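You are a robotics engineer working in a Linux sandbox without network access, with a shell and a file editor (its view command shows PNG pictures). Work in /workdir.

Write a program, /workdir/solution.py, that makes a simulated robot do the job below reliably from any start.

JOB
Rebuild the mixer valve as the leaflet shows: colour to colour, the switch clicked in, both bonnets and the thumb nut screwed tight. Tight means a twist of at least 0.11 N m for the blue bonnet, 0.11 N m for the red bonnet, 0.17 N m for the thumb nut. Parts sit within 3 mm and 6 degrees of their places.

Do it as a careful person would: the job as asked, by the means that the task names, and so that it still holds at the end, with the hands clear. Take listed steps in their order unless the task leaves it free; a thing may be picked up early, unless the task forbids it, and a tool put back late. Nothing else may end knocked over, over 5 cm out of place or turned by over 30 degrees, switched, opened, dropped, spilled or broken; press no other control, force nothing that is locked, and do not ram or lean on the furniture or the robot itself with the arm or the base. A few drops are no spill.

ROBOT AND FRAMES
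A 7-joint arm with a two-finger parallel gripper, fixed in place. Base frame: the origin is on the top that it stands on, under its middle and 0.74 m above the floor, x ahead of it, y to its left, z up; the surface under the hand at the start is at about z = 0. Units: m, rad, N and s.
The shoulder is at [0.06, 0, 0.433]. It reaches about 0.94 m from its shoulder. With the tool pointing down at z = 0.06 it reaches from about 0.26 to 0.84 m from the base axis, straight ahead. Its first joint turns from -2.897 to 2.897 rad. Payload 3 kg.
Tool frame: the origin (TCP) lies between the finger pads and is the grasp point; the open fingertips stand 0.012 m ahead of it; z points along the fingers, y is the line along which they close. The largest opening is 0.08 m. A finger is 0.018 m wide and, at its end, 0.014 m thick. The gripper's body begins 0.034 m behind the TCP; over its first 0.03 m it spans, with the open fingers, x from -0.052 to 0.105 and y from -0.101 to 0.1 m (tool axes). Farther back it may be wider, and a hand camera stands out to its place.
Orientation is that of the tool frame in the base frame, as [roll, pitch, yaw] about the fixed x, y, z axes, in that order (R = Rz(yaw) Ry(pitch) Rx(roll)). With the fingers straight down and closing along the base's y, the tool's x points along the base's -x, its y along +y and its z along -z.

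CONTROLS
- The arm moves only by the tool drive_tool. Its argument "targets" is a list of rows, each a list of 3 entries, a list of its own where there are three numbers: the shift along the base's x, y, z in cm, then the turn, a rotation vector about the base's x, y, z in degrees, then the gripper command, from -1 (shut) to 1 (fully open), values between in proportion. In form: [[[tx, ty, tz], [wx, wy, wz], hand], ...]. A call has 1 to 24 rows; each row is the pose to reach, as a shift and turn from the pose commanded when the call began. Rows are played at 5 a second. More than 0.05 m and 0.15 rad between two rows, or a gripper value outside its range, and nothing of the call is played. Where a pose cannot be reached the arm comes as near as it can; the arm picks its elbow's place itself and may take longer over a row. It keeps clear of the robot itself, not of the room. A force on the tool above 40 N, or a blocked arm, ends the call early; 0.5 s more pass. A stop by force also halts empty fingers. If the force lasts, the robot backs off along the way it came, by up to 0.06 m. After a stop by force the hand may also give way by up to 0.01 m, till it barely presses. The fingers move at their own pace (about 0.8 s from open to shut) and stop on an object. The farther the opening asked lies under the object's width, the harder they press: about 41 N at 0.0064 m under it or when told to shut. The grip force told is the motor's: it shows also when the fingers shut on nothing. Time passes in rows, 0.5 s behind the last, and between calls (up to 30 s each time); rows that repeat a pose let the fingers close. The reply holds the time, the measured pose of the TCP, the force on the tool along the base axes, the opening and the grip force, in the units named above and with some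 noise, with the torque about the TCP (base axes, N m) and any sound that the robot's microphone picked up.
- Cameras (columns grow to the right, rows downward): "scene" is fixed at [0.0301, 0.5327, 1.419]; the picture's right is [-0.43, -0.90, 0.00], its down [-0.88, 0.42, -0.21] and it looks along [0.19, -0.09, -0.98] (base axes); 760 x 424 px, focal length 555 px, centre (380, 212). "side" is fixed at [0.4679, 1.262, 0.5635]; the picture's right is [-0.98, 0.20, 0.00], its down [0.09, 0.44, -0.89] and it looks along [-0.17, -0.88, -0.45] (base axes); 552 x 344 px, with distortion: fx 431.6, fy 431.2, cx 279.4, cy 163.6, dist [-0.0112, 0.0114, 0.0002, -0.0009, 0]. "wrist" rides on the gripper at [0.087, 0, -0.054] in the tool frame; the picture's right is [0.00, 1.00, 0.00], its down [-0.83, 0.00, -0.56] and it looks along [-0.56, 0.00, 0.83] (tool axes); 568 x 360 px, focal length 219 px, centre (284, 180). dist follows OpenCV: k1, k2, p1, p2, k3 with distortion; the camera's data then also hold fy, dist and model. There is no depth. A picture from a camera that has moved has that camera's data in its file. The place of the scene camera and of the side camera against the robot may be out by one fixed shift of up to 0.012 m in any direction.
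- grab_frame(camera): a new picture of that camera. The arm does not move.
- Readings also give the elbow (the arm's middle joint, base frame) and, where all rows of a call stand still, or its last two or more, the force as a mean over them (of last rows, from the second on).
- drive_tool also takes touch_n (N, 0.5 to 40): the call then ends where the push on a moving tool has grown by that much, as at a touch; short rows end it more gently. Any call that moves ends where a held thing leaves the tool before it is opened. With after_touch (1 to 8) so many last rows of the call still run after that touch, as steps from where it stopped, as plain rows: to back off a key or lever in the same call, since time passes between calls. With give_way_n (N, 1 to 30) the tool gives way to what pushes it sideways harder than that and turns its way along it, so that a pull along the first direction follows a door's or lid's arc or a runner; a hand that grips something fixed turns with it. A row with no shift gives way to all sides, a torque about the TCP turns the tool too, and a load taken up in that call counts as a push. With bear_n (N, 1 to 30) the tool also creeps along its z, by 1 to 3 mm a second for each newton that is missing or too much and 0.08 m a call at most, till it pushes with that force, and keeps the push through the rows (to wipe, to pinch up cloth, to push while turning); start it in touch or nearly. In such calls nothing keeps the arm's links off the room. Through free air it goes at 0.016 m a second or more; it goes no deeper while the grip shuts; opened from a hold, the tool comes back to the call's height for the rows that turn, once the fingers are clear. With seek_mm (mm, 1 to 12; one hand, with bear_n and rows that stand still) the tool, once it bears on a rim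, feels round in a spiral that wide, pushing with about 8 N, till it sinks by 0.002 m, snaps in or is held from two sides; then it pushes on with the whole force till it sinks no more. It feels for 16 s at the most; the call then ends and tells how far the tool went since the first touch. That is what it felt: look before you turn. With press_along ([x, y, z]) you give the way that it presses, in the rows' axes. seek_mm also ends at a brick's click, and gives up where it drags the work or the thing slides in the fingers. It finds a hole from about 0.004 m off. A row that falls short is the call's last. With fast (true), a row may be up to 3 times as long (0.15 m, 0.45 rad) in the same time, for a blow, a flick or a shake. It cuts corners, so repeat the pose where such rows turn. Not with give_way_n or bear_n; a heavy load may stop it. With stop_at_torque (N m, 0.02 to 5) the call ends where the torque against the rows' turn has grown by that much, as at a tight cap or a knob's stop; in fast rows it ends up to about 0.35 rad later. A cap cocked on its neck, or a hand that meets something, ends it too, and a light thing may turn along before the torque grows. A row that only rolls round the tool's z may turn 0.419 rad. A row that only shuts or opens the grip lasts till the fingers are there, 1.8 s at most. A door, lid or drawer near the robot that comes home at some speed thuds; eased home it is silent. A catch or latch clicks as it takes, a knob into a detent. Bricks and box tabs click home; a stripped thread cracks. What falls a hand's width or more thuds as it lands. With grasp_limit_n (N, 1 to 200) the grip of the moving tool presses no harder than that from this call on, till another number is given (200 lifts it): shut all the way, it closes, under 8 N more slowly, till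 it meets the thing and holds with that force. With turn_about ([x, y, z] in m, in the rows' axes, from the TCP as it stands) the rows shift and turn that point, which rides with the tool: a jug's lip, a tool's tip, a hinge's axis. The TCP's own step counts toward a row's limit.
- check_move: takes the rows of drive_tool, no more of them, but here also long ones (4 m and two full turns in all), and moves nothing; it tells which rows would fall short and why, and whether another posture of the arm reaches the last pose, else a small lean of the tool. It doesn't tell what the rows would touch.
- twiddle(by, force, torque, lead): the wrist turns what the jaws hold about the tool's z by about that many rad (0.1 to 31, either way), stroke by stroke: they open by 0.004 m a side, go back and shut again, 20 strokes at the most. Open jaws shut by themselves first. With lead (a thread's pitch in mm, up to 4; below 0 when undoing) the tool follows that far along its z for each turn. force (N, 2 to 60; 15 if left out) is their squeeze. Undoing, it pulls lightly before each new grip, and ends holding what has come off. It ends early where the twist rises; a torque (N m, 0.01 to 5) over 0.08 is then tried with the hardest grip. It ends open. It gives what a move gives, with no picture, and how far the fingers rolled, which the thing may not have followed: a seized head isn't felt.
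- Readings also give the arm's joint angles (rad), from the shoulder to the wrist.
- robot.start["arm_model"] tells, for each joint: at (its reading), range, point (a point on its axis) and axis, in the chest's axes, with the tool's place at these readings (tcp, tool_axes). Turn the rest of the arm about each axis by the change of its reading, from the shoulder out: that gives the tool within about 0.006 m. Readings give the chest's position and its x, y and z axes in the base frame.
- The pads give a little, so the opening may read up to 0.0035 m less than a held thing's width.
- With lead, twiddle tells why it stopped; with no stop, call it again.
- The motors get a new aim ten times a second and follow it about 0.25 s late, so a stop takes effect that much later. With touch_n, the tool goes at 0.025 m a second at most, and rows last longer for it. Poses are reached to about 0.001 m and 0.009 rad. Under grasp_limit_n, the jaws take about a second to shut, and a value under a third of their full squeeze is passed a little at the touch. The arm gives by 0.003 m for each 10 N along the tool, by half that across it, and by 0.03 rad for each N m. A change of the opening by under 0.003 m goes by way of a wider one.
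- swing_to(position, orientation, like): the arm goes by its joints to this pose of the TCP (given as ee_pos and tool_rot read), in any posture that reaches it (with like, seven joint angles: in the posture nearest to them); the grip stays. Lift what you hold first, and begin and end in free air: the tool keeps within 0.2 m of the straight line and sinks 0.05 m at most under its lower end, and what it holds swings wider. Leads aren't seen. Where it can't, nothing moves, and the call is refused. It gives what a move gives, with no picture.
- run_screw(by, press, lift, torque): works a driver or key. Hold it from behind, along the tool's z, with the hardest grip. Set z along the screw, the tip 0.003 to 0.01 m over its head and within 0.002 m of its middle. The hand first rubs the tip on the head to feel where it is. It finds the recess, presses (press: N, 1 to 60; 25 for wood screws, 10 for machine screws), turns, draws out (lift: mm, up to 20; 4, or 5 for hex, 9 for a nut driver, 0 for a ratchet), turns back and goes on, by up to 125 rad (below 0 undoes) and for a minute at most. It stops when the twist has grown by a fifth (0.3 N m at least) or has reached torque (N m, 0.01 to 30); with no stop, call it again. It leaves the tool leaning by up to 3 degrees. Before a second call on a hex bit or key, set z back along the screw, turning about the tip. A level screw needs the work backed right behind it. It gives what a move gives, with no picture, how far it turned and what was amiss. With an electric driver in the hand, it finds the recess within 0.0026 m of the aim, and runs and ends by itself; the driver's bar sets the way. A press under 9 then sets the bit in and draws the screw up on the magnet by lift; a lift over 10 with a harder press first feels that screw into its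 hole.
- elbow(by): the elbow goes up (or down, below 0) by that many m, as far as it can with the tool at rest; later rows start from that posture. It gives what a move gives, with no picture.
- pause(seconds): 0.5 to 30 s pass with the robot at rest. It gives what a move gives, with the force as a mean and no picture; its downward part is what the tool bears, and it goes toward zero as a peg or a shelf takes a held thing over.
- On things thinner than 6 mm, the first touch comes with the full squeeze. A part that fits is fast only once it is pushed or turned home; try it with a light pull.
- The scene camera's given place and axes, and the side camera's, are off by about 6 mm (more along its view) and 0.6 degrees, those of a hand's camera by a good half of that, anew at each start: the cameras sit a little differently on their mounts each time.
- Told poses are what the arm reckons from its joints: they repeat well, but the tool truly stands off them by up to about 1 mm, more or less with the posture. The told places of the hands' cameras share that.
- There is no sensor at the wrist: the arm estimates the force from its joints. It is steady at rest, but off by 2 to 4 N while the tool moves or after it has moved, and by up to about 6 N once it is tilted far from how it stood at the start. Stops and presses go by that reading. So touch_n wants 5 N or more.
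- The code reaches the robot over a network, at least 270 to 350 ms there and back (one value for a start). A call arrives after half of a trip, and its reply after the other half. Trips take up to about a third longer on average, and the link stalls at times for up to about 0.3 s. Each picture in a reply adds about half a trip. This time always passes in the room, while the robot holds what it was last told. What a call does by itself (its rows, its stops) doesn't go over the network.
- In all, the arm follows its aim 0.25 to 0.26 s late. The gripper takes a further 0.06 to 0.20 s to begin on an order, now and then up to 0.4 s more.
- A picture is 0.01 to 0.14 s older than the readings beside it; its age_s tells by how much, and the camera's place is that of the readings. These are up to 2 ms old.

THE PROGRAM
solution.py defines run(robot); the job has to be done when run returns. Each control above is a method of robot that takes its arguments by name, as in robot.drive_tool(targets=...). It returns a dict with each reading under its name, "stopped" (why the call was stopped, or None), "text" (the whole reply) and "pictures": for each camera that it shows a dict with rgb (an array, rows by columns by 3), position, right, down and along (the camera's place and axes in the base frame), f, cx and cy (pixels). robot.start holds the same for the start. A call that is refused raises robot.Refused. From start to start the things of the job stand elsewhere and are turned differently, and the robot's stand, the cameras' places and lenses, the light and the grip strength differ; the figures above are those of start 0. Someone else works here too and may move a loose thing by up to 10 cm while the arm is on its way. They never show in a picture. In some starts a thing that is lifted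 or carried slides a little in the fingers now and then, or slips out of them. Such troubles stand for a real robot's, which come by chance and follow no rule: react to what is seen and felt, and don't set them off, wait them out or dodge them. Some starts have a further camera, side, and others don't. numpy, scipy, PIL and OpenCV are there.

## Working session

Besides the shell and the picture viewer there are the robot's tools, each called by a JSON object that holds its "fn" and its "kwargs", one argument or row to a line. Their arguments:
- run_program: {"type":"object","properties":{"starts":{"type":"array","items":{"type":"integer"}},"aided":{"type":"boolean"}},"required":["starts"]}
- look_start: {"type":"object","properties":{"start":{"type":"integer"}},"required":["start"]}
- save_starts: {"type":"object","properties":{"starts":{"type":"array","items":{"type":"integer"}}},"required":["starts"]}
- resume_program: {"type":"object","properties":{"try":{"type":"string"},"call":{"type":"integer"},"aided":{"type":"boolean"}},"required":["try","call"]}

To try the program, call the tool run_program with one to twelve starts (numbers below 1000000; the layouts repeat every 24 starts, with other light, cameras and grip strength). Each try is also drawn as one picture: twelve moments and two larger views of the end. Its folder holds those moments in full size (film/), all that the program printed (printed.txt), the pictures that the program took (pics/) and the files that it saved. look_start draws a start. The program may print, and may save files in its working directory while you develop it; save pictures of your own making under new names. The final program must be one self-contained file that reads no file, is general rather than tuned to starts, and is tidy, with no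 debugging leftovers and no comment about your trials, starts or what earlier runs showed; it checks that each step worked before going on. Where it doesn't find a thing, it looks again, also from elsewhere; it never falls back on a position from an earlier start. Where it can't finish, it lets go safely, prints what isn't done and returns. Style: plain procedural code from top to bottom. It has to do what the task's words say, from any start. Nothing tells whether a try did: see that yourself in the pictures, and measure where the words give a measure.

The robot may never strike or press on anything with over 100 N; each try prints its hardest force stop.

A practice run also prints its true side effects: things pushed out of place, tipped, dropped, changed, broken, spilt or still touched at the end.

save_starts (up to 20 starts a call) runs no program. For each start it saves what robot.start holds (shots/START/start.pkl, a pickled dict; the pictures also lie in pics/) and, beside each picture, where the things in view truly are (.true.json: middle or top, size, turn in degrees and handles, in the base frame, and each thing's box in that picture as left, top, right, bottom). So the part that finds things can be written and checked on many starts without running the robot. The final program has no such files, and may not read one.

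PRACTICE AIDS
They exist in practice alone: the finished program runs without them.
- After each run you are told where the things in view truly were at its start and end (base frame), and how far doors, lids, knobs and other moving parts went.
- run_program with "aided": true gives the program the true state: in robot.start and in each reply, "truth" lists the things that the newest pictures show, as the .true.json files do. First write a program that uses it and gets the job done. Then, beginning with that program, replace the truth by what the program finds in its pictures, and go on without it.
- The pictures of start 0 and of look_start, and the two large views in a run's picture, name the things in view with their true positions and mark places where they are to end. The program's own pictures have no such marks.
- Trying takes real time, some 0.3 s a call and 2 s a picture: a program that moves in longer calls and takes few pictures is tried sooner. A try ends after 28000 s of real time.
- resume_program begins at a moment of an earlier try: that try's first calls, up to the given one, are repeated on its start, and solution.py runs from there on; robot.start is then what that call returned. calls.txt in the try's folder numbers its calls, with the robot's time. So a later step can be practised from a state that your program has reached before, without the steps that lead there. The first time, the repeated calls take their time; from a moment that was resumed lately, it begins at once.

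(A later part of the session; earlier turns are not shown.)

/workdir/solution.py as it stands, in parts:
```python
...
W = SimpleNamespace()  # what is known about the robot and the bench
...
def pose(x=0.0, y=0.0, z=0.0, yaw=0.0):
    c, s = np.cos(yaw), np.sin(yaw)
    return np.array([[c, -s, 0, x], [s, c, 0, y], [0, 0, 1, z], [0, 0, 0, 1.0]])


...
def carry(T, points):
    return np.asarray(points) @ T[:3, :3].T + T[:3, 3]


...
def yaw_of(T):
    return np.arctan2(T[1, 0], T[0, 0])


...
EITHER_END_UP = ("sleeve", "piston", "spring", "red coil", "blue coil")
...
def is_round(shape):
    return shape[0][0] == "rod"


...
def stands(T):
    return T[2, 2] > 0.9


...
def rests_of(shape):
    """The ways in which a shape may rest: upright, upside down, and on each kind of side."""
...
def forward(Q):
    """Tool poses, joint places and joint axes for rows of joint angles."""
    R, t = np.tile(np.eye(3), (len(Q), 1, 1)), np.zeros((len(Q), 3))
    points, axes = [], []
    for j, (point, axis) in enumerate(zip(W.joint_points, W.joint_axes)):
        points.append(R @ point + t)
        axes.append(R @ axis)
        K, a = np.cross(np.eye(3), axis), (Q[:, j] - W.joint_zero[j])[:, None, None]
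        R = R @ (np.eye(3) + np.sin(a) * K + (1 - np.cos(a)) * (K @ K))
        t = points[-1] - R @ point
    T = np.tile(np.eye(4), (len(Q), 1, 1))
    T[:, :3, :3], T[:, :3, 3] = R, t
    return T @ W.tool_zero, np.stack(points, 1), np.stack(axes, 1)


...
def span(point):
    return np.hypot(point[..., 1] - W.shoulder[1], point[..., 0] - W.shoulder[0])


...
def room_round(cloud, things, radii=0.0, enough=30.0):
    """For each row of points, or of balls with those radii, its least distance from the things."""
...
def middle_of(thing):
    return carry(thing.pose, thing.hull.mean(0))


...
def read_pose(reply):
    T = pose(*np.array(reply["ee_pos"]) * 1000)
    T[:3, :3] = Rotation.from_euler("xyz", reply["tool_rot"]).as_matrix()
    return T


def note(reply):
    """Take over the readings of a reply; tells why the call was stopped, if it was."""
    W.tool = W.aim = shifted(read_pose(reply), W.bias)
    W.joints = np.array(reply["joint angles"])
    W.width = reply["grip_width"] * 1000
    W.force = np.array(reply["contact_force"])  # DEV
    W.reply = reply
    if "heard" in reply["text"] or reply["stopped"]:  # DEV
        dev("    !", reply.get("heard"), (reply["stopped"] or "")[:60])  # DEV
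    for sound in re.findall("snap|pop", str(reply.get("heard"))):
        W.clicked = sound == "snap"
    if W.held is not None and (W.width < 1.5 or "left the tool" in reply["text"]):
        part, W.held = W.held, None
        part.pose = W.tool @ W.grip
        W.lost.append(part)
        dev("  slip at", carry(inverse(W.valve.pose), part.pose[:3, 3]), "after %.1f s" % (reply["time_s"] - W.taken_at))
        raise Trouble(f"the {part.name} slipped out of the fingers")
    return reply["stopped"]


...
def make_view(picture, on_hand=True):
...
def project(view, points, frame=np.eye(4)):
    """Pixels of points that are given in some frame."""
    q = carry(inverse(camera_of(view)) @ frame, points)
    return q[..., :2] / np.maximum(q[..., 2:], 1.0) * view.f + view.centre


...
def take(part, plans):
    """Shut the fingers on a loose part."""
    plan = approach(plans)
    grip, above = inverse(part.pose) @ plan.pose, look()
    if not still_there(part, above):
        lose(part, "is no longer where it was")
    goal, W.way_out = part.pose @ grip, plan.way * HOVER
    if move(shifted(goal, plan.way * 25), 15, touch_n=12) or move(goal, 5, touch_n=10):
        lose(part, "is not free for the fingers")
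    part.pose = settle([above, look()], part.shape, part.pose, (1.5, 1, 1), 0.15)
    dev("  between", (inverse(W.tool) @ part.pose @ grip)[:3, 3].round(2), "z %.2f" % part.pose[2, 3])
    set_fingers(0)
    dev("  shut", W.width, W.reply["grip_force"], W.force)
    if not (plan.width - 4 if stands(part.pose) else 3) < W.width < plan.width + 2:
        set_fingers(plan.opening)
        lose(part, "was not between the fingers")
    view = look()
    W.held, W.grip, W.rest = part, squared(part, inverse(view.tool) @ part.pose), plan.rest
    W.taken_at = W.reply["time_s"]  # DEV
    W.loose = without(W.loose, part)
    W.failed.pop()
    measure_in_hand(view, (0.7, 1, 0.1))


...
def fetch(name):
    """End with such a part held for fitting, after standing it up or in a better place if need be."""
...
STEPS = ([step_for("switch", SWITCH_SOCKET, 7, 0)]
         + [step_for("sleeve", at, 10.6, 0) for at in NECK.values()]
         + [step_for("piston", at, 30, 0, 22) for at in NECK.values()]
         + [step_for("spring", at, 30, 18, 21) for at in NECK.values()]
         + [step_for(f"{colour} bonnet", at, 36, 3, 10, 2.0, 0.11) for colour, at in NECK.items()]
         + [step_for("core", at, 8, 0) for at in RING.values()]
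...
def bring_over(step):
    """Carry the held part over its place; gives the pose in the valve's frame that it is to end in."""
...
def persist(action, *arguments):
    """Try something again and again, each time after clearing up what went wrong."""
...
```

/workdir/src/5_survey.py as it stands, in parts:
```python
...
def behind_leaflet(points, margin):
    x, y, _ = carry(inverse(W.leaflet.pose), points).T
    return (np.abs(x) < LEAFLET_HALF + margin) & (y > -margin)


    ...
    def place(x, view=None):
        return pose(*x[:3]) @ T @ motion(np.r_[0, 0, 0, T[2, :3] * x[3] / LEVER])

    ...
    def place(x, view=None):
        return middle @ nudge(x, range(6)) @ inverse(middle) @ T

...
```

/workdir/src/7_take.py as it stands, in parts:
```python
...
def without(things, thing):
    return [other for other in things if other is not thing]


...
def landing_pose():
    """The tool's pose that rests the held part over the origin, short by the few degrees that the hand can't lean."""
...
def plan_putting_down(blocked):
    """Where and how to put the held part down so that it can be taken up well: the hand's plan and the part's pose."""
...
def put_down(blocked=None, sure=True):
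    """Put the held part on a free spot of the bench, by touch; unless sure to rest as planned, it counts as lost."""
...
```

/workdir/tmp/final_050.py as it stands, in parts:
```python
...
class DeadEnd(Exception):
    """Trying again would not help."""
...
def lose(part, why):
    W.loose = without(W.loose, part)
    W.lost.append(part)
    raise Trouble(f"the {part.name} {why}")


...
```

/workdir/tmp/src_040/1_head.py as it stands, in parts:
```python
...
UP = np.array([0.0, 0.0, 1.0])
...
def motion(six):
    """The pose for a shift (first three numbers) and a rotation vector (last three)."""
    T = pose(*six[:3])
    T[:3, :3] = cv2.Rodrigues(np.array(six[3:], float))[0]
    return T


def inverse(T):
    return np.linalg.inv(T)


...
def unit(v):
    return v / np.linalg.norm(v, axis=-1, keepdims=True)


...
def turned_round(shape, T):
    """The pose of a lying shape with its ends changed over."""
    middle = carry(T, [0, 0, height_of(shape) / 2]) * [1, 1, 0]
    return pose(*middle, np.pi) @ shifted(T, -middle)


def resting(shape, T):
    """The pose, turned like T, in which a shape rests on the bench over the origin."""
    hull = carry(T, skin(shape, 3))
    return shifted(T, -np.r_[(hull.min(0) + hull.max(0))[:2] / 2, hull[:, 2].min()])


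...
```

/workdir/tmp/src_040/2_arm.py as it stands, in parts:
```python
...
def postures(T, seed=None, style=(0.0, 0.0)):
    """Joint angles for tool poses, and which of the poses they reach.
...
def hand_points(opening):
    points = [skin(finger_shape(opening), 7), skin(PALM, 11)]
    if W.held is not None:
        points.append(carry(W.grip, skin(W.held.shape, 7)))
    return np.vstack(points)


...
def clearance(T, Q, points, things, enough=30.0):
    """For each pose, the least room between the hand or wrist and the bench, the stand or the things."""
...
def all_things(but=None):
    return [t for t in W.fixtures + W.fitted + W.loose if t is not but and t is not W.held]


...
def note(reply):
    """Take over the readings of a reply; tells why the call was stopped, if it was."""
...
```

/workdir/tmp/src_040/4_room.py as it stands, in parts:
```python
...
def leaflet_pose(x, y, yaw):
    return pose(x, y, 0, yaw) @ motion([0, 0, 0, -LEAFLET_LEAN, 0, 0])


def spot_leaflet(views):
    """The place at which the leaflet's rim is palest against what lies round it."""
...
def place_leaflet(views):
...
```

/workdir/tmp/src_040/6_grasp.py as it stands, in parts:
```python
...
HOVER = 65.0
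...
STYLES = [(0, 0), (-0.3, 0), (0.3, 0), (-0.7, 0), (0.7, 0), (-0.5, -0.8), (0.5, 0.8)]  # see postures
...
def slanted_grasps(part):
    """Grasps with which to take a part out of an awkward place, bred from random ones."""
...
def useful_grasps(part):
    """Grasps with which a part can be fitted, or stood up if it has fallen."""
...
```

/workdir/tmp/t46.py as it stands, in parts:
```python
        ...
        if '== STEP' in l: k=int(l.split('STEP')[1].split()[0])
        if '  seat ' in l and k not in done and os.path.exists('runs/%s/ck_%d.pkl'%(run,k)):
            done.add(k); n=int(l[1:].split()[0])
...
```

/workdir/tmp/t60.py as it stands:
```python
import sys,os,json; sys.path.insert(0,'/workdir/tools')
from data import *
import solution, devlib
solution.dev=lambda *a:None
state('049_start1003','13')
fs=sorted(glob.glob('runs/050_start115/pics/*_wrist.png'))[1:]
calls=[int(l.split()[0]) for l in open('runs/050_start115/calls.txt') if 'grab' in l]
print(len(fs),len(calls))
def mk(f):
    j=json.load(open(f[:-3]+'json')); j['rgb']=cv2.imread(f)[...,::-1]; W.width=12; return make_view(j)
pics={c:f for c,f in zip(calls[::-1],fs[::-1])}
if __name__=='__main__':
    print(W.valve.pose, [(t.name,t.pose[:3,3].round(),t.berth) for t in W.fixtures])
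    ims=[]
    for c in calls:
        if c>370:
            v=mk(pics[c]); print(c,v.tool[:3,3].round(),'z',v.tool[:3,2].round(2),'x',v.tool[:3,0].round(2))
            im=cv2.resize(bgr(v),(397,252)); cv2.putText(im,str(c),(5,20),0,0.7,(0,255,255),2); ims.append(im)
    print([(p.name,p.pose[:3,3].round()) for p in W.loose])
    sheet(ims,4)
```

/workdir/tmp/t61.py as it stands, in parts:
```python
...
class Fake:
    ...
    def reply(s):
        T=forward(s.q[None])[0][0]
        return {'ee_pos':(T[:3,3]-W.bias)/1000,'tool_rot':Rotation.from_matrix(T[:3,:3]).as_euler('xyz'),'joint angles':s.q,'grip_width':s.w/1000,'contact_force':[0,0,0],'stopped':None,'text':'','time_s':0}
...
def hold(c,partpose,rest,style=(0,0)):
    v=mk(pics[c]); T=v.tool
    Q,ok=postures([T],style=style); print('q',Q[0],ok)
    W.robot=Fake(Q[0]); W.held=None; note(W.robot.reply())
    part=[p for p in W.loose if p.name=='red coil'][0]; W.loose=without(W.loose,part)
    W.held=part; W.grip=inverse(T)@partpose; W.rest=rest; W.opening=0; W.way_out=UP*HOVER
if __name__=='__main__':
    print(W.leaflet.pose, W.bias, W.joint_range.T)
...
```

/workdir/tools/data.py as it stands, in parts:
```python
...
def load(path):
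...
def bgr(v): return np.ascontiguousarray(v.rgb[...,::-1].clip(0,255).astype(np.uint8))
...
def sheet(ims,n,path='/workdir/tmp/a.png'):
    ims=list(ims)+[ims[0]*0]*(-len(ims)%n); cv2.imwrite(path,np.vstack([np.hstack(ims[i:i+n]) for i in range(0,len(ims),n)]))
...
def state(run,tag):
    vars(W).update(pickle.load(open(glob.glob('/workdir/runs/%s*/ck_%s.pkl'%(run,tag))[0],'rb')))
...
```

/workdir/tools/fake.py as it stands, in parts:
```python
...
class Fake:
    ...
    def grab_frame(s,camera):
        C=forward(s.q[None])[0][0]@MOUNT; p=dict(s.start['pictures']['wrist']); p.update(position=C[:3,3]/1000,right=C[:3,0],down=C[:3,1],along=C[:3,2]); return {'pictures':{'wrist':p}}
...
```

```bash
cd /workdir; sed -n '/^def calibrate/,$p' src/4_room.py; sed -n '/^def find_valve/,/^def /p' src/4_room.py; sed -n '/^def find_all_parts/,$p' src/5_survey.py; sed -n '/^def look(/,/^def /p;/^def make_view/,/^def /p' src/3_see.py; head -60 runs/050_start115/calls.txt | tr '\n' ';'; ls shots | tr '\n' ' ' | cut -c1-300
```

```text
def calibrate(views):
    """Settle the body's pose and the camera's mounting together, on pictures from different sides."""
    def place(x, view):
        camera = camera_of(view)
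        return camera @ inverse(nudge(x[4:], range(6))) @ inverse(camera) @ W.valve.pose @ nudge(x[:4], (0, 1, 2, 5))

    marks = np.array([(*at, 3) for at in (*RING.values(), *NECK.values())])
    spotted = [project(view, marks, spot_valve(view, carry(W.valve.pose, [0, -60, 0]), 130)[0]) for view in views]
    spread = np.array([10, 10, 1, 5, 3, 3, 5, 0.5, 0.5, 0.5])

    def misfit(x):
        return np.r_[np.ravel([project(view, marks, place(x, view)) for view in views]) - np.ravel(spotted), x / spread]

    first = least_squares(misfit, np.zeros(10), loss="soft_l1").x
    x, match = fit(views, VALVE_MARKS + VALVE_BLOCK, place, spread, [], (3, 2, 1.5, 1, 1), 2.0, VALVE_STUD, first)
    W.valve.pose = W.valve.pose @ nudge(x[:4], (0, 1, 2, 5))
    W.mount_error = W.mount_error @ nudge(x[4:], range(6))
    dev("valve", W.valve.pose[:3, 3].round(2), np.degrees(yaw_of(W.valve.pose)).round(2), first[4:].round(2), x[4:].round(2), match)
    if match < 0.25:
        raise Trouble("the valve body does not fit its pictures")


def find_valve():
    """Find the body and the leaflet roughly, in the start's pictures or else by looking round from high up."""
    views = [make_view(picture, name == "wrist") for name, picture in W.robot.start["pictures"].items()]
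    for heading in (0.0, 0.8, -0.8, 1.6, -1.6, 0.0):
        T, score = max((spot_valve(view, (400, 0), 750) for view in views), key=lambda found: found[1])
        if score > 0.25:
            W.valve = make_thing("valve", VALVE, T)
            W.fixtures = [W.valve]
            place_leaflet(views)
            if (view := look_down_on_valve()) and place_leaflet([view, views[0]]):
                return view
        above = W.shoulder * [1, 1, 0] + carry(pose(yaw=heading), [420, 0, 400])
        views = [look_from([hand_pose(above, heading + np.pi, 0.4)]),
                 make_view(W.robot.grab_frame(camera="scene")["pictures"]["scene"], False)]
    raise DeadEnd("the valve body and its leaflet are not to be seen")


def measure_valve():
def find_all_parts(views):
    """Look over the bench for all the parts, again from nearer and farther afield while some are missing."""
    middle, W.loose, W.first_views = carry(W.valve.pose, [0, -70, 0]), [], list(views)
    wanted = [name for name in LOOKS for _ in range(LOOKS[name][0])]
    for half_x, half_y, distance, limit, afresh in ((420, 260, 280, SURE / 2, False), (450, 290, 215, SURE, False),
                                                    (560, 380, 250, SURE, True), (440, 260, 190, 2.5 * SURE, True)):
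        if wanted:
            fresh = survey(bench_cells(middle, half_x, half_y, 30), distances=(distance,), most=22 if afresh else 14)
            W.first_views += fresh
            cells = bench_cells(middle, half_x, half_y, 4)
            wanted = find_parts(fresh if afresh else W.first_views, cells, wanted, limit)
            dev("survey", len(W.first_views), wanted, max((round(p.unlike, 1), p.name) for p in W.loose))
    if wanted:
        raise DeadEnd(f"not to be seen: {', '.join(wanted)}")
    W.bench = open_bench(W.first_views, bench_cells(middle, 480, 350, 15))
    blank_out(W.first_views, W.loose)


def make_view(picture, on_hand=True):
    told = pose(*np.array(picture["position"]) * 1000)
    told[:3, :3] = Rotation.from_matrix(np.c_[picture["right"], picture["down"], picture["along"]]).as_matrix()
    rgb = cv2.GaussianBlur(np.asarray(picture["rgb"], np.float32), (0, 0), 0.5)
    grain = np.median(np.linalg.norm(rgb[:, 2:] - rgb[:, :-2], axis=2)) / 2
    return SimpleNamespace(rgb=rgb, edges=edge_map(rgb, grain), unknown=np.ones_like(rgb[..., 0]), grain=grain,
                           on_hand=on_hand, told=told, tool=told @ inverse(MOUNT), width=W.width,
                           f=picture["f"], centre=np.array([picture["cx"], picture["cy"]]) - 0.5)


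def look():
def look():
    """Take a picture with the hand camera, whose told place is the steadiest measure of the tool's."""
    reply = W.robot.grab_frame(camera="wrist")
    W.view = make_view(reply["pictures"]["wrist"])
    W.tool = W.aim = W.view.tool
    W.bias = 0.6 * W.bias + 0.4 * (W.tool - read_pose(W.reply))[:3, 3]
    W.view.read = read_pose(W.reply)  # DEV
    if hasattr(W.robot, "saw"):  # DEV
        W.robot.saw(W, reply)  # DEV
    return W.view


def camera_of(view):
1 4.4 s swing_to;2 4.7 s grab_frame;3 7.0 s swing_to;4 7.3 s grab_frame;5 9.8 s swing_to;6 10.1 s grab_frame;7 12.0 s swing_to;8 12.3 s grab_frame;9 15.7 s swing_to;10 16.0 s grab_frame;11 18.6 s swing_to;12 18.9 s grab_frame;13 22.7 s swing_to;14 23.0 s grab_frame;15 26.5 s swing_to;16 26.8 s grab_frame;17 31.2 s swing_to;18 31.5 s grab_frame;19 33.2 s swing_to;20 33.5 s grab_frame;21 36.1 s swing_to;22 36.4 s grab_frame;23 38.0 s swing_to;24 38.4 s grab_frame;25 41.0 s swing_to;26 41.3 s grab_frame;27 45.1 s swing_to;28 45.4 s grab_frame;29 49.4 s swing_to;30 49.7 s grab_frame;31 53.9 s swing_to;32 54.1 s grab_frame;33 85.7 s drive_tool;34 88.4 s swing_to;35 91.3 s swing_to;36 92.6 s swing_to;37 92.9 s grab_frame;38 95.5 s drive_tool;39 97.5 s drive_tool;40 97.8 s grab_frame;41 99.2 s drive_tool;42 99.5 s grab_frame;43 102.6 s drive_tool;44 118.2 s drive_tool;45 120.5 s swing_to;46 123.8 s swing_to;47 125.3 s swing_to;48 127.1 s drive_tool;49 129.5 s drive_tool;50 130.7 s drive_tool;51 132.5 s drive_tool;52 134.9 s swing_to;53 135.2 s grab_frame;54 137.0 s swing_to;55 137.3 s grab_frame;56 139.1 s swing_to;57 139.4 s grab_frame;58 141.1 s swing_to;59 141.4 s grab_frame;60 143.7 s swing_to;0 1 10 1000 1001 1002 1003 1004 1005 1006 1007 1008 1009 1010 1011 1012 1013 1014 1015 1016 1017 1018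 1019 1020 1021 1022 1023 1024 1025 1026 1027 1028 1029 1030 1031 1032 1033 1034 1035 1036 1037 1038 1039 1040 1041 1042 1043 1044 1045 1046 1047 1048 1049 1050 1051 1052 1053 1054 1055 1056 1057 105
```

```bash
cd /workdir; cat > tmp/t62.py <<'E'
import sys,os,json,time; sys.path.insert(0,'/workdir/tmp')
from t60 import *
import solution as S
true=W.leaflet.pose.copy(); valve=W.valve.pose.copy()
ls=sorted(os.listdir('runs/050_start115/pics')); print(ls[:10])
def mk2(f,hand):
    j=json.load(open(f[:-3]+'json')); j['rgb']=cv2.imread(f)[...,::-1]; W.width=80; return make_view(j,hand)
W.mount_error=np.eye(4)
scene=mk2('runs/050_start115/pics/000_scene.png',False); v=mk(pics[2])
print('true',true[:3,3],np.degrees(yaw_of(true)))
T,s=spot_leaflet([v,scene]); print(T[:3,3],np.degrees(yaw_of(T)),s)
ims=[]
for x in (scene,v):
    im=bgr(x)
    for P,c in ((true,(0,255,0)),(T,(255,0,255))):
        p=project(x,np.array([(-215,0,0),(215,0,0),(215,0,300),(-215,0,300)],float),P)
        cv2.polylines(im,[p.round().astype(np.int32)],True,c,1)
    ims.append(cv2.resize(im,(760,440)))
sheet(ims,2)
E
python3 tmp/t62.py;  sed -n '/^def look_down_on_valve/,/^def /p' src/4_room.py src/5_survey.py; grep -n "leaflet" src/*.py | grep -v "^src/1" | cut -c1-170
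```

```text
123 123
['000_scene.json', '000_scene.png', '000_side.json', '000_side.png', '000_wrist.json', '000_wrist.png', '002_wrist.json', '002_wrist.png', '005_wrist.json', '005_wrist.png']
true [ 363.64 -546.01    0.  ] 116.31126614607528
[ 366.03 -560.98    0.  ] 114.35794980661554 0.3160536
def look_down_on_valve():
    """A picture from above that shows the body where it is thought to be, or None; glare may spoil any one picture."""
    middle, facing = carry(W.valve.pose, [0, -60, 0]), yaw_of(W.valve.pose) - np.pi / 2
    for ray in ((0, -0.45), (0.4, -0.25), (-0.4, -0.25)):
        view = look_from([aim(middle, facing + turn, 0.1, 330, ray) for turn in (0, 0.5, -0.5, 1, -1)])
        T, score = spot_valve(view, middle, 160)
        if score > 0.3:
            W.valve.pose, W.bench_tint = T, bench_tint(view)
            return view
    return None


def find_valve():
src/4_room.py:1:# ---------------------------------------------------------------- finding the valve and the leaflet
src/4_room.py:35:def leaflet_pose(x, y, yaw):
src/4_room.py:39:def spot_leaflet(views):
src/4_room.py:40:    """The place at which the leaflet's rim is palest against what lies round it."""
src/4_room.py:52:            inside, outside = (carry(leaflet_pose(0, 0, yaw), rim + k * outward * cell * 1.2) + shifts for k in (-1, 1))
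src/4_room.py:60:    return leaflet_pose(*best), score
src/4_room.py:82:def place_leaflet(views):
src/4_room.py:83:    T, score = spot_leaflet(views)
src/4_room.py:87:    W.leaflet = make_thing("leaflet", LEAFLET, T, 6)
src/4_room.py:89:    W.fixtures = [W.valve, W.leaflet, wall]
src/4_room.py:111:    """Find the body and the leaflet roughly, in the start's pictures or else by looking round from high up."""
src/4_room.py:118:            place_leaflet(views)
src/4_room.py:119:            if (view := look_down_on_valve()) and place_leaflet([view, views[0]]):
src/4_room.py:124:    raise DeadEnd("the valve body and its leaflet are not to be seen")
src/5_survey.py:3:def behind_leaflet(points, margin):
src/5_survey.py:4:    x, y, _ = carry(inverse(W.leaflet.pose), points).T
src/5_survey.py:12:    taken = behind_leaflet(cells, 13)
src/5_survey.py:321:    return not (room_round(hull[None], [W.valve] + W.fitted)[0] < -leeway or behind_leaflet(hull, -6).any()
```

View /workdir/tmp/a.png

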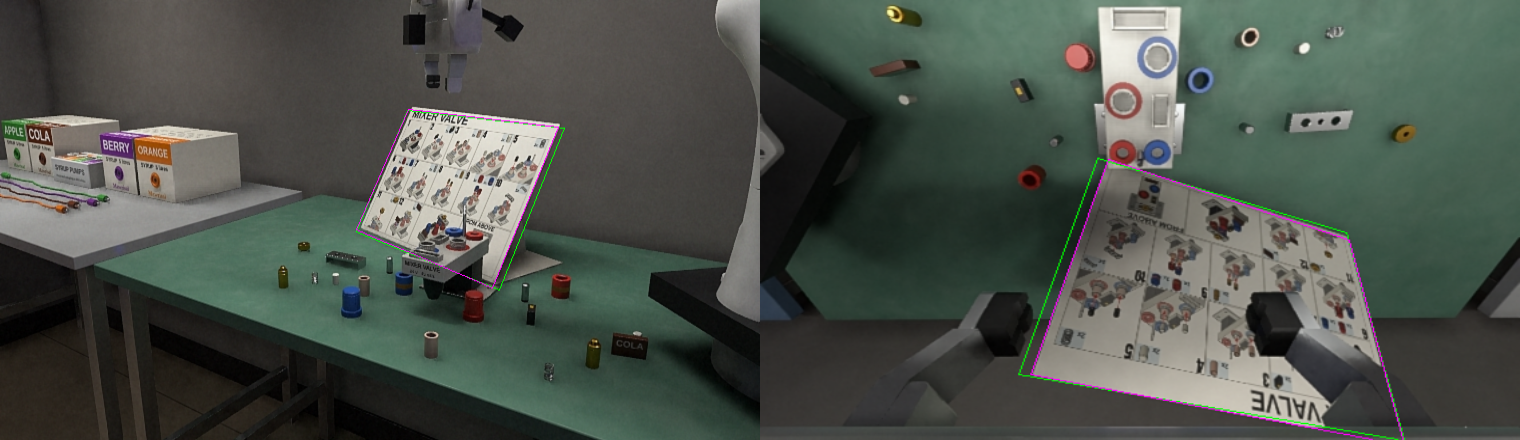

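```bash
cd /workdir; cat > tmp/t63.py <<'E'
import sys,os,json,time; sys.path.insert(0,'/workdir/tmp')
from t61 import *
def prep():
    state('049_start1003','13')
    old=S.spot_leaflet; S.spot_leaflet=lambda v:(leaflet_pose(366,-561,np.radians(114.36)),1); place_leaflet([]); S.spot_leaflet=old
    T=mk(pics[428]).tool
    part=[p for p in W.loose if p.name=='red coil'][0]
    part.pose=pose(86,-393,0,np.arctan2(T[1,2],T[0,2]))@resting(part.shape,motion([0,0,0,0,np.pi/2,0]))
    W.joints=postures([mk(pics[419]).tool])[0][0]; W.held=None
    return part,T
if __name__=='__main__':
  for k in range(4):
    part,T=prep()
    if k%2: part.pose=turned_round(part.shape,part.pose)
    plans=useful_grasps(part)
    print([(p.pose[:3,3].round(),p.pose[:3,2],p.joints,round(p.room,1),round(p.ease,1)) for p in plans])
    if k//2>=len(plans): continue
    p=plans[k//2]
    W.robot=Fake(postures([p.pose],p.joints)[0][0]); note(W.robot.reply()); W.loose=without(W.loose,part)
    W.held=part; W.grip=inverse(p.pose)@part.pose; W.rest=p.rest; W.opening=0; W.way_out=p.way*HOVER
    for _ in range(3):
        t=time.time()
        try:
            plan,P=plan_putting_down(None); print(' put',P[:3,3],plan.joints)
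            put_down(); print('ok',time.time()-t); break
        except NoWay as e: print(e,time.time()-t)
E
python3 tmp/t63.py
```

```text
123 123
[]
[]
[]
[]
```

```bash
cd /workdir; cat >> tmp/t63.py <<'E'
  part,T=prep()
  plans=slanted_grasps(part); print([(p.pose[:3,3].round(),p.pose[:3,2],p.joints,round(p.room,1),round(p.ease,1)) for p in plans[:3]])
  for style in STYLES:
      Q,ok=postures([T],style=style); print(style,Q,ok,clearance([T],Q,hand_points(40),all_things(but=part)), [ (t.name,clearance([T],Q,hand_points(40),[t]).round()) for t in W.fixtures])
E
python3 tmp/t63.py; grep -n "red coil" runs/050_start115/*.txt | head
```

```text
123 123
[]
[]
[]
[]
[(array([  85., -394.,   18.]), array([ 0.15,  0.13, -0.98]), array([-1.9 ,  0.51,  0.3 ,  2.57,  0.01,  0.22,  0.78]), 8.0, 9.3), (array([  86., -393.,   18.]), array([ 0.17,  0.15, -0.98]), array([-1.91,  0.51,  0.31,  2.57,  0.03,  0.24,  0.76]), 8.2, 9.2), (array([  86., -393.,   18.]), array([ 0.14,  0.12, -0.98]), array([-1.93,  0.51,  0.31,  2.58, -0.12,  0.2 ,  0.89]), 7.9, 9.2)]
(0, 0) [[-1.66  0.71  0.08  2.35  0.66  0.56 -2.95]] [ True] [-54.43] [('valve', array([11.])), ('leaflet', array([-54.])), ('wall', array([11.]))]
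(-0.3, 0) [[-2.04  0.76  0.37  2.38  0.2   0.46 -2.63]] [ True] [-35.2] [('valve', array([11.])), ('leaflet', array([-35.])), ('wall', array([11.]))]
(0.3, 0) [[-1.35  0.73 -0.18  2.32  0.92  0.7  -3.12]] [ True] [-45.73] [('valve', array([11.])), ('leaflet', array([-46.])), ('wall', array([11.]))]
(-0.7, 0) [[-2.44  0.93  0.61  2.36 -0.48  0.51 -2.15]] [ True] [11.21] [('valve', array([11.])), ('leaflet', array([11.])), ('wall', array([11.]))]
(0.7, 0) [[-0.97  0.83 -0.52  2.29  1.18  0.92 -3.25]] [ True] [-36.5] [('valve', array([11.])), ('leaflet', array([-36.])), ('wall', array([11.]))]
(-0.5, -0.8) [[-2.62  1.06  0.73  2.33 -0.79  0.62 -1.94]] [ True] [11.21] [('valve', array([11.])), ('leaflet', array([11.])), ('wall', array([11.]))]
(0.5, 0.8) [[-1.02  0.81 -0.48  2.29  1.15  0.89 -3.24]] [ True] [-37.46] [('valve', array([11.])), ('leaflet', array([-37.])), ('wall', array([11.]))]
runs/050_start115/printed.txt:2:Trouble: the red coil slipped out of the fingers
runs/050_start115/printed.txt:10:Not done: red coil, blue coil, yoke, nut, tile
```

```bash
cd /workdir; cat > tmp/t64.py <<'E'
import sys,os,json,time; sys.path.insert(0,'/workdir/tmp')
from t63 import *
for style in ((-0.7,0),(-0.5,-0.8)):
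    part,T=prep()
    Q,ok=postures([T],style=style)
    W.robot=Fake(Q[0]); note(W.robot.reply()); W.loose=without(W.loose,part)
    turn = motion([0, 0, 0, *T[:3, 1] * np.pi / 2]); rest=resting(part.shape, turn @ part.pose)
    if rest[2,2]<0: part.pose=turned_round(part.shape,part.pose); rest=resting(part.shape, turn @ part.pose)
    W.held=part; W.grip=inverse(T)@part.pose; W.rest=rest; W.opening=0; W.way_out=unit(UP-2*T[:3,2])*HOVER
    print('rest',rest[:3,2], 'landing',landing_pose()[:3,2])
    for _ in range(3):
        t=time.time()
        try:
            plan,P=plan_putting_down(None); print(' put',P[:3,3],plan.joints,plan.room)
            put_down(); print('ok',time.time()-t); break
        except NoWay as e:
            print(e,time.time()-t, 'room here',clearance([W.tool],W.joints[None],hand_points(30),all_things()))
        except Trouble as e: print(e); break
E
python3 tmp/t64.py
```

```text
123 123
rest [ 0. -0.  1.] landing [-0.57 -0.5  -0.66]
there is no free spot for the red coil
rest [ 0. -0.  1.] landing [-0.57 -0.5  -0.66]
there is no free spot for the red coil
```

```bash
cd /workdir; sed -i 's/pose(86,-393,0,/pose(99.4,-372,0,/' tmp/t63.py; python3 tmp/t63.py | head -40 | cut -c1-330; python3 tmp/t64.py
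```

```text
123 123
[(array([  96., -375.,   23.]), array([ 0.39,  0.34, -0.86]), array([-2.57,  0.79,  0.76,  2.4 , -0.4 ,  0.64, -2.2 ]), 4.3, 2.9)]
 put [  15.83 -395.58    0.  ] [ 0.01  1.26 -0.83  2.61  0.38  0.13 -1.34]
   dev   carry None
  drive 5 [-2.57  0.79  0.76  2.4  -0.4   0.64 -2.19]
   dev   carried [48.48  0.36 23.48] [-2.54 -0.53  1.54 -0.16 -0.79  0.54 -0.88]
no clear way for the arm 2.3767142295837402
 put [ -37.19 -363.75    0.  ] [-0.08  1.29 -0.72  2.7   0.66 -0.05 -1.57]
   dev   carry None
  drive 1 [-2.57  0.79  0.76  2.4  -0.4   0.64 -2.19]
   dev   carried [101.5  -31.47  23.48] [-2.44 -0.55  1.44 -0.24 -1.07  0.72 -0.65]
no clear way for the arm 2.0842506885528564
 put [ 556.77 -363.91    0.  ] [-0.32  1.07 -0.07  1.41 -0.79  1.33 -0.62]
   dev   carry None
  drive 1 [-2.57  0.79  0.76  2.4  -0.4   0.64 -2.19]
   dev   carried [-489.48  -36.43   23.48] [-2.24 -0.33  0.83  1.03  0.4  -0.66 -1.58]
no clear way for the arm 3.642035722732544
[(array([  96., -375.,   23.]), array([ 0.39,  0.34, -0.86]), array([-2.57,  0.79,  0.76,  2.4 , -0.4 ,  0.64, -2.2 ]), 4.3, 2.9)]
 put [  15.83 -395.58    0.  ] [ 0.01  1.26 -0.83  2.61  0.38  0.13 -1.34]
   dev   carry None
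  drive 5 [-2.57  0.79  0.76  2.4  -0.4   0.64 -2.19]
   dev   carried [48.48  0.36 23.48] [-2.54 -0.53  1.54 -0.16 -0.79  0.54 -0.88]
no clear way for the arm 2.231877565383911
 put [ -37.19 -363.75    0.  ] [-0.08  1.29 -0.72  2.7   0.66 -0.05 -1.57]
   dev   carry None
  drive 1 [-2.57  0.79  0.76  2.4  -0.4   0.64 -2.19]
   dev   carried [101.5  -31.47  23.48] [-2.44 -0.55  1.44 -0.24 -1.07  0.72 -0.65]
no clear way for the arm 2.0162220001220703
 put [ 556.77 -363.91    0.  ] [-0.32  1.07 -0.07  1.41 -0.79  1.33 -0.62]
   dev   carry None
  drive 1 [-2.57  0.79  0.76  2.4  -0.4   0.64 -2.19]
   dev   carried [-489.48  -36.43   23.48] [-2.24 -0.33  0.83  1.03  0.4  -0.66 -1.58]
no clear way for the arm 3.6025826930999756
[(array([  96., -375.,   23.]), array([ 0.39,  0.34, -0.86]), array([-2.57,  0.79,  0.76,  2.4 , -0.4 ,  0.64, -2.2 ]), 4.3, 2.9)]
[(array([  96., -375.,   23.]), array([ 0.39,  0.34, -0.86]), array([-2.57,  0.79,  0.76,  2.4 , -0.4 ,  0.64, -2.2 ]), 4.3, 2.9)]
[(array([ 101., -371.,   19.]), array([ 0.21,  0.18, -0.96]), array([-1.98,  0.52,  0.36,  2.57,  0.08,  0.28,  0.7 ]), 8.7, 8.9), (array([ 101., -371.,   19.]), array([ 0.21,  0.18, -0.96]), array([-1.98,  0.52,  0.36,  2.57,  0.08,  0.28,  0.7 ]), 8.7, 8.9), (array([ 101., -370.,   19.]), array([ 0.21,  0.18, -0.96]), array([-
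(0, 0) [[-1.66  0.71  0.08  2.35  0.66  0.56 -2.95]] [ True] [-54.43] [('valve', array([11.])), ('leaflet', array([-54.])), ('wall', array([11.]))]
(-0.3, 0) [[-2.04  0.76  0.37  2.38  0.2   0.46 -2.63]] [ True] [-35.2] [('valve', array([11.])), ('leaflet', array([-35.])), ('wall', array([11.]))]
(0.3, 0) [[-1.35  0.73 -0.18  2.32  0.92  0.7  -3.12]] [ True] [-45.73] [('valve', array([11.])), ('leaflet', array([-46.])), ('wall', array([11.]))]
(-0.7, 0) [[-2.44  0.93  0.61  2.36 -0.48  0.51 -2.15]] [ True] [11.21] [('valve', array([11.])), ('leaflet', array([11.])), ('wall', array([11.]))]
123 123
rest [ 0. -0.  1.] landing [-0.62 -0.55 -0.56]
 put [  15.82 -395.53    0.05] [ 0.01  1.26 -0.83  2.61  0.38  0.14 -1.34] 4.0
   dev   carry None
  drive 5 [-2.57  0.79  0.76  2.4  -0.4   0.64 -2.19]
   dev   carried [48.79  0.48 22.95] [-2.53 -0.53  1.54 -0.16 -0.78  0.53 -0.88]
no clear way for the arm 2.4093663692474365 room here [2.41]
 put [ -37.21 -363.7     0.05] [-0.08  1.29 -0.72  2.7   0.66 -0.04 -1.57] 4.0
   dev   carry None
  drive 1 [-2.57  0.79  0.76  2.4  -0.4   0.64 -2.19]
   dev   carried [101.81 -31.35  22.95] [-2.44 -0.56  1.44 -0.24 -1.06  0.71 -0.65]
no clear way for the arm 2.2437479496002197 room here [2.41]
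 put [ 556.73 -363.87    0.05] [-0.32  1.07 -0.07  1.4  -0.79  1.33 -0.62] 4.0
   dev   carry None
  drive 1 [-2.57  0.79  0.76  2.4  -0.4   0.64 -2.19]
   dev   carried [-489.2   -36.12   22.95] [-2.24 -0.34  0.83  1.03  0.4  -0.67 -1.58]
no clear way for the arm 3.887532949447632 room here [2.41]
rest [ 0. -0.  1.] landing [-0.62 -0.55 -0.56]
 put [  15.82 -395.53    0.05] [ 0.01  1.26 -0.83  2.61  0.38  0.14 -1.34] 4.0
   dev   carry None
  drive 5 [-2.75  0.95  0.88  2.38 -0.68  0.74 -2.  ]
   dev   carried [48.79  0.48 22.95] [-2.71 -0.37  1.67 -0.19 -1.07  0.63 -0.68]
no clear way for the arm 2.642716884613037 room here [2.41]
 put [ -37.21 -363.7     0.05] [-0.08  1.29 -0.72  2.7   0.66 -0.04 -1.57] 4.0
   dev   carry None
  drive 1 [-2.75  0.95  0.88  2.38 -0.68  0.74 -2.  ]
   dev   carried [101.81 -31.35  22.95] [-2.62 -0.4   1.56 -0.26 -1.35  0.81 -0.45]
no clear way for the arm 2.336465835571289 room here [2.41]
 put [ 556.73 -363.87    0.05] [-0.32  1.07 -0.07  1.4  -0.79  1.33 -0.62] 4.0
   dev   carry None
  drive 1 [-2.75  0.95  0.88  2.38 -0.68  0.74 -2.  ]
   dev   carried [-489.2   -36.12   22.95] [-2.42 -0.18  0.96  1.    0.12 -0.57 -1.39]
no clear way for the arm 2.922858953475952 room here [2.41]
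```

```bash
cd /workdir; ls -d runs/04[1-9]_* runs/03[3-9]_* | tr '\n' ' '; sed -n '300,325p' src/5_survey.py; cat > tools/mc.py <<'E'
"""kinematic test: a part lies somewhere; fetch it and bring it over its place. usage: mc.py LIB first last"""
import sys,glob,pickle,time,importlib.util,os,io,contextlib
os.environ['OMP_NUM_THREADS']=os.environ['OPENBLAS_NUM_THREADS']='1'
import numpy as np
spec=importlib.util.spec_from_file_location('solution',sys.argv[1]); S=importlib.util.module_from_spec(spec); sys.modules['solution']=S; spec.loader.exec_module(S)
from solution import *
np.set_printoptions(precision=2,suppress=True,linewidth=170)
VERBOSE=len(sys.argv)>4
S.dev=(lambda *a:sys.stderr.write('   '+' '.join(map(str,a))+'\n')) if VERBOSE else (lambda *a:None)
class Fake:
    class Refused(Exception): pass
    def __init__(s,q): s.q=np.array(q); s.n=0; s.w=40; s.hold=0; s.takes=0; s.least=99
    def reply(s,stopped=None):
        T=forward(s.q[None])[0][0]; s.n+=1
        return {'ee_pos':T[:3,3]/1000,'tool_rot':Rotation.from_matrix(T[:3,:3]).as_euler('xyz'),'joint angles':s.q,'grip_width':s.w/1000,'grip_force':0,'contact_force':[0,0,0],'stopped':stopped,'text':'','time_s':0}
    def swing_to(s,position,orientation,like):
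        T=np.eye(4); T[:3,3]=np.array(position)*1000; T[:3,:3]=Rotation.from_euler('xyz',orientation).as_matrix()
        s.q=postures([T],np.array(like))[0][0]; return s.reply()
    def drive_tool(s,targets,**k):
        A=W.aim
        for t,w,h in targets:
            T=motion(np.r_[0,0,0,np.radians(w)])@A; T[:3,3]=A[:3,3]+np.array(t)*10
            s.w=(h+1)*40 or s.hold
            if 'touch_n' in k and W.held is not None and t[2]<0 and carry(T@W.grip,W.held.hull)[:,2].min()<-1: return s.reply('touch')
            s.q=postures([T],s.q)[0][0]
        return s.reply()
S.look=lambda:SimpleNamespace(tool=W.tool)
S.still_there=lambda *a:True
S.settle=lambda views,shape,T,*a,**k:T
S.measure_in_hand=lambda *a:None
def find_again():
    for p in W.lost:
        if not stands(p.pose) or p.pose[2,3]>3:
            m=middle_of(p); z=p.pose[:3,2]
            if p.pose[2,3]>3 and stands(p.pose): p.pose=pose(m[0],m[1],0,yaw_of(p.pose))
            elif is_round(p.shape): p.pose=pose(m[0],m[1],0,np.arctan2(z[1],z[0]))@rests_of(p.shape)[2]
        W.loose.append(p)
    W.lost=[]
S.find_again=find_again
old=S.approach
def approach(plans):
    p=old(plans); W.robot.hold=p.width; W.robot.takes+=1; return p
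S.approach=approach
RUNS={}
for d in sorted(glob.glob('/workdir/runs/0[34][0-9]_start*'))[::-1]:
    if os.path.exists(d+'/ck_17.pkl') and os.path.exists(d+'/ck_0.pkl') and d[14:17]<'050': RUNS.setdefault(int(d.split('start')[1])%24,d)
RUNS=[RUNS[k] for k in sorted(RUNS)]
def case(seed):
    r=np.random.default_rng(seed); d=RUNS[r.integers(len(RUNS))]; k=r.integers(18)
    vars(W).clear(); vars(W).update(pickle.load(open(d+'/ck_%d.pkl'%k,'rb'))); W.bias=np.zeros(3); W.failed=[]; W.lost=[]
    W.setbacks=(Trouble,); W.robot=Fake(W.joints); note(W.robot.reply())
    step=STEPS[k]; part=[p for p in W.loose if p.name==step.name][0]
    W.loose=[p for p in W.loose if p.name!=step.name or p is part]
    a,b=part.pose[:3,3]*[1,1,0],carry(W.valve.pose,[*step.at,0])*[1,1,0]; rests=rests_of(part.shape)
    while True:
        xy=a+(b-a)*r.uniform(0,1)+r.normal(0,60,3)*[1,1,0]
        part.pose=pose(xy[0],xy[1],0,r.uniform(0,7))@rests[r.integers(2,len(rests)) if r.uniform()<0.85 else 1*(part.name not in EITHER_END_UP)]
        h=carry(part.pose,part.hull)
        if room_round(h[None],W.stand+all_things(but=part))[0]>1 and not behind_leaflet(h,0).any(): break
    return d,step,part
if __name__=='__main__':
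  for seed in (range(int(sys.argv[2]),int(sys.argv[3])) if sys.argv[2].isdigit() else eval(sys.argv[2])):
    d,step,part=case(seed); at=middle_of(part); t=time.process_time(); out=io.StringIO()
    try:
        with contextlib.redirect_stdout(out): persist(lambda:(fetch(step.name),bring_over(step)))
        res='ok'
    except DeadEnd as e: res='FAIL'
    tr=out.getvalue().replace('Trouble: ','').splitlines()
    print(seed,res,d[14:],step.name,carry(inverse(W.valve.pose),at)[:2].round(),'span %.0f'%span(at),'takes',W.robot.takes,'calls',W.robot.n,'cpu %.0f'%(time.process_time()-t),[(x[:28],tr.count(x)) for x in dict.fromkeys(tr)],flush=True)
E
cp solution.py tmp/lib_a.py; timeout 100 python3 tools/mc.py tmp/lib_a.py 0 5
```

```text
runs/033_start61 runs/033_start62 runs/033_start63 runs/033_start64 runs/033_start65 runs/033_start66 runs/033_start67 runs/033_start68 runs/033_start69 runs/033_start70 runs/033_start71 runs/033_start72 runs/034_start66 runs/034_start70 runs/034_start73 runs/034_start74 runs/034_start75 runs/034_start76 runs/034_start77 runs/034_start78 runs/034_start79 runs/034_start80 runs/035_start81 runs/035_start82 runs/035_start83 runs/035_start84 runs/035_start85 runs/035_start86 runs/035_start87 runs/035_start88 runs/036_start85 runs/037_start88 runs/038_start83 runs/039_start89 runs/039_start90 runs/039_start91 runs/039_start92 runs/039_start93 runs/039_start94 runs/039_start95 runs/039_start96 runs/041_start106 runs/042_start106 runs/049_start1003 runs/049_start1010 runs/049_start1014 runs/049_start1043 runs/049_start1058 runs/049_start1066 runs/049_start1072 runs/049_start1076 runs/049_start1095 runs/049_start1114 
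def touches(thing, point, margin):
    return distance_to(thing.shape, carry(inverse(thing.pose), [point]))[0] < margin


def share_out(guesses, wanted):
    """For each wanted part a guess at a spot of its own, or (3 * SURE, None), with the least doubt in all."""
    spots = []
    for unlike, part in sorted(guesses, key=lambda guess: guess[0]):
        shared = [spot for first, spot in spots
                  if touches(first, middle_of(part), 8) or touches(part, middle_of(first), 8)]
        if shared:
            shared[0].setdefault(part.name, (unlike, part))
        else:
            spots.append((part, {part.name: (unlike, part)}))
    table = [[spot.get(name, (3 * SURE, None)) for _, spot in spots + [(None, {})] * len(wanted)] for name in wanted]
    return [table[i][k] for i, k in zip(*linear_sum_assignment([[unlike for unlike, _ in row] for row in table]))]


def is_possible(part):
    hull, leeway = carry(part.pose, part.hull), 3 if ground_under(part.pose[:3, 3]) else 0.5
    return not (room_round(hull[None], [W.valve] + W.fitted)[0] < -leeway or behind_leaflet(hull, -6).any()
                or any(touches(other, middle_of(part), 8) for other in W.loose))


def find_parts(views, cells, wanted, limit=SURE, fallen=False):
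0 ok 049_start1076 tube [257.  38.] span 730 takes 3 calls 29 cpu 4 []
```

```bash
cd /workdir; timeout -s INT 25 python3 tools/mc.py tmp/lib_a.py 1 2 v 2>&1 | tail -22 | cut -c1-200
```

```text
    other, plans = part, any_grasps(part)
                         ~~~~~~~~~~^^^^^^
  File "/workdir/tmp/lib_a.py", line 1446, in any_grasps
    return useful_grasps(part) or slanted_grasps(part)
                                  ~~~~~~~~~~~~~~^^^^^^
  File "/workdir/tmp/lib_a.py", line 1402, in slanted_grasps
    plans = rate_poses(poses, ways, hand_points(across + more), all_things(but=part), part, numbers[:, 8:] ** 3)
  File "/workdir/tmp/lib_a.py", line 1337, in rate_poses
    gaps = clearance(T, Q[index], points, things, 12.0)
  File "/workdir/tmp/lib_a.py", line 411, in clearance
    return np.minimum((cloud[..., 2] - radii).min(1) + 4, room_round(cloud, W.stand + things, radii, enough))
                                                          ~~~~~~~~~~^^^^^^^^^^^^^^^^^^^^^^^^^^^^^^^^^^^^^^^^
  File "/workdir/tmp/lib_a.py", line 388, in room_round
    gap = distance_to(thing.shape, carry(inverse(thing.pose), flat[near])) - radii[near] - thing.berth
          ~~~~~~~~~~~^^^^^^^^^^^^^^^^^^^^^^^^^^^^^^^^^^^^^^^^^^^^^^^^^^^^^
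  File "/workdir/tmp/lib_a.py", line 233, in distance_to
    best = np.minimum(best, np.linalg.norm(np.maximum(d, 0), axis=1) + np.minimum(d.max(1), 0))
                            ~~~~~~~~~~~~~~^^^^^^^^^^^^^^^^^^^^^^^^^^
    return sqrt(add.reduce(s, axis=axis, keepdims=keepdims))
                ~~~~~~~~~~^^^^^^^^^^^^^^^^^^^^^^^^^^^^^^^^^
KeyboardInterrupt
```

```bash
cd /workdir; python3 - <<'E'
s=open('tools/mc.py').read()
s=s.replace("S.approach=approach\n","S.approach=approach\ndef lose(part,why): print('UNREACH'); raise DeadEnd(why)\nS.lose=lose\n")
open('tools/mc.py','w').write(s)
E
(nice python3 tools/mc.py tmp/lib_a.py 0 300 > tmp/mc_a.txt 2>&1 &)
cat > solution.py <<'E'
import numpy as np, re
def nut(r):
    t=r.get('truth') or []
    t=t['things'] if isinstance(t,dict) else t
    return [(x['centre'],x['yaw']) for x in t if 'nut' in x['name']]
def run(robot):
    log=open('dev.txt','w')
    def say(*a): print(*a,file=log,flush=True)
    r=robot.start; say(r['ee_pos'],r['tool_rot'],r['grip_width'],r['joint angles'])
    p0=np.array(r['ee_pos']); opening=39/40-1
    say('nut',nut(robot.grab_frame(camera='wrist')))
    r=robot.twiddle(by=10,force=15,torque=0.21,lead=1.25); say(r['text'])
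    r=robot.drive_tool(targets=[[[0,0,0],[0,0,0],opening]])
    say('nut',nut(robot.grab_frame(camera='wrist')))
    def go(dz,turn=0):
        nonlocal r
        d=(p0+[0,0,dz/1000]-np.array(r['ee_pos']))*100; n=int(abs(turn)/7)+1
        r=robot.drive_tool(targets=[[list(d*(k+1)/n),[0,0,turn*(k+1)/n],opening] for k in range(n)],touch_n=10)
        say('go',dz,r['stopped'],np.array(r['ee_pos'])-p0,r['contact_force'],r['joint angles'][6])
    go(0,np.degrees(np.clip(r['joint angles'][6]+0.5,-2.5,2.5)))
    def twist(torque,step=7,n=5):
        nonlocal r
        r=robot.drive_tool(targets=[[[0,0,0],[0,0,0],-1]]); q=r['joint angles'][6]; w=r['grip_width'],r['grip_force']
        r=robot.drive_tool(targets=[[[0,0,0],[0,0,-step*(k+1)],-1] for k in range(n)],stop_at_torque=torque)
        a=r['joint angles'][6]-q; say('  twist',torque,'torque' in str(r['stopped']),'at %.2f'%a,w,r['grip_width'],r['ft_torque'])
        r=robot.drive_tool(targets=[[[0,0,0],[0,0,0],opening]])
        r=robot.drive_tool(targets=[[[0,0,0],[0,0,np.degrees(a)*(k+1)/8],opening] for k in range(8)])
    for dz in (-1.5,-4):
        go(dz)
        for t in (0.31,0.25,0.21,0.18,0.15): twist(t)
        say('nut',nut(robot.grab_frame(camera='wrist')))
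E
```

```text
(no output)
```

{"fn": "resume_program", "kwargs": {
  "try": "050_start112",
  "call": 463,
  "aided": true
}}

```text
start 112: the program ran to its end; ended at 1250 s after 49 calls; force stops 0; side effects: none; picture: runs/051_start112/film.png
truly, at the start (base frame, m): ceramic sleeve middle [0.637, 0.248, 0.015], turned 177.0 degrees; white piston middle [0.681, 0.171, 0.009], turned -165.0 degrees; flow spring middle [0.739, 0.375, 0.009], turned -169.0 degrees; steel core middle [0.715, 0.197, 0.015], turned 147.0 degrees; brass tube middle [0.84, 0.195, 0.019], turned -157.0 degrees; blue coil middle [0.582, 0.214, 0.016], turned 162.0 degrees; ceramic sleeve middle [0.375, 0.281, 0.015], turned 162.0 degrees; white piston middle [0.267, 0.297, 0.009], turned 163.0 degrees; flow spring middle [0.22, 0.17, 0.009], turned 144.0 degrees; steel core middle [0.332, 0.095, 0.015], turned -178.0 degrees; brass tube middle [0.166, 0.241, 0.019], turned 179.0 degrees; red coil middle [0.39, 0.156, 0.016], turned -178.0 degrees; steel yoke middle [0.748, 0.15, 0.009], turned -179.0 degrees; cola tile middle [0.231, 0.064, 0.014], turned 162.0 degrees; blue bonnet middle [0.568, 0.294, 0.02], turned -171.0 degrees; red bonnet middle [0.333, 0.229, 0.02], turned 151.0 degrees
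truly, at the end (base frame, m): ceramic sleeve middle [0.517, 0.222, 0.105], turned -153.0 degrees; white piston middle [0.517, 0.222, 0.099], turned -168.0 degrees; flow spring middle [0.483, 0.181, 0.117], turned 106.0 degrees; steel core middle [0.48, 0.122, 0.105], turned 147.0 degrees; brass tube middle [0.519, 0.122, 0.117], turned -157.0 degrees; blue coil middle [0.519, 0.122, 0.114], turned 163.0 degrees; ceramic sleeve middle [0.483, 0.181, 0.105], turned 101.0 degrees; white piston middle [0.483, 0.181, 0.099], turned 139.0 degrees; flow spring middle [0.518, 0.221, 0.117], turned 114.0 degrees; steel core middle [0.52, 0.122, 0.105], turned -179.0 degrees; brass tube middle [0.48, 0.122, 0.117], turned 119.0 degrees; red coil middle [0.48, 0.122, 0.114], turned -149.0 degrees; steel yoke middle [0.501, 0.122, 0.126], turned 180.0 degrees; cola tile middle [0.231, 0.064, 0.014], turned 162.0 degrees; blue bonnet middle [0.517, 0.222, 0.113], turned -77.0 degrees; red bonnet middle [0.483, 0.18, 0.113], turned 6.0 degrees
```

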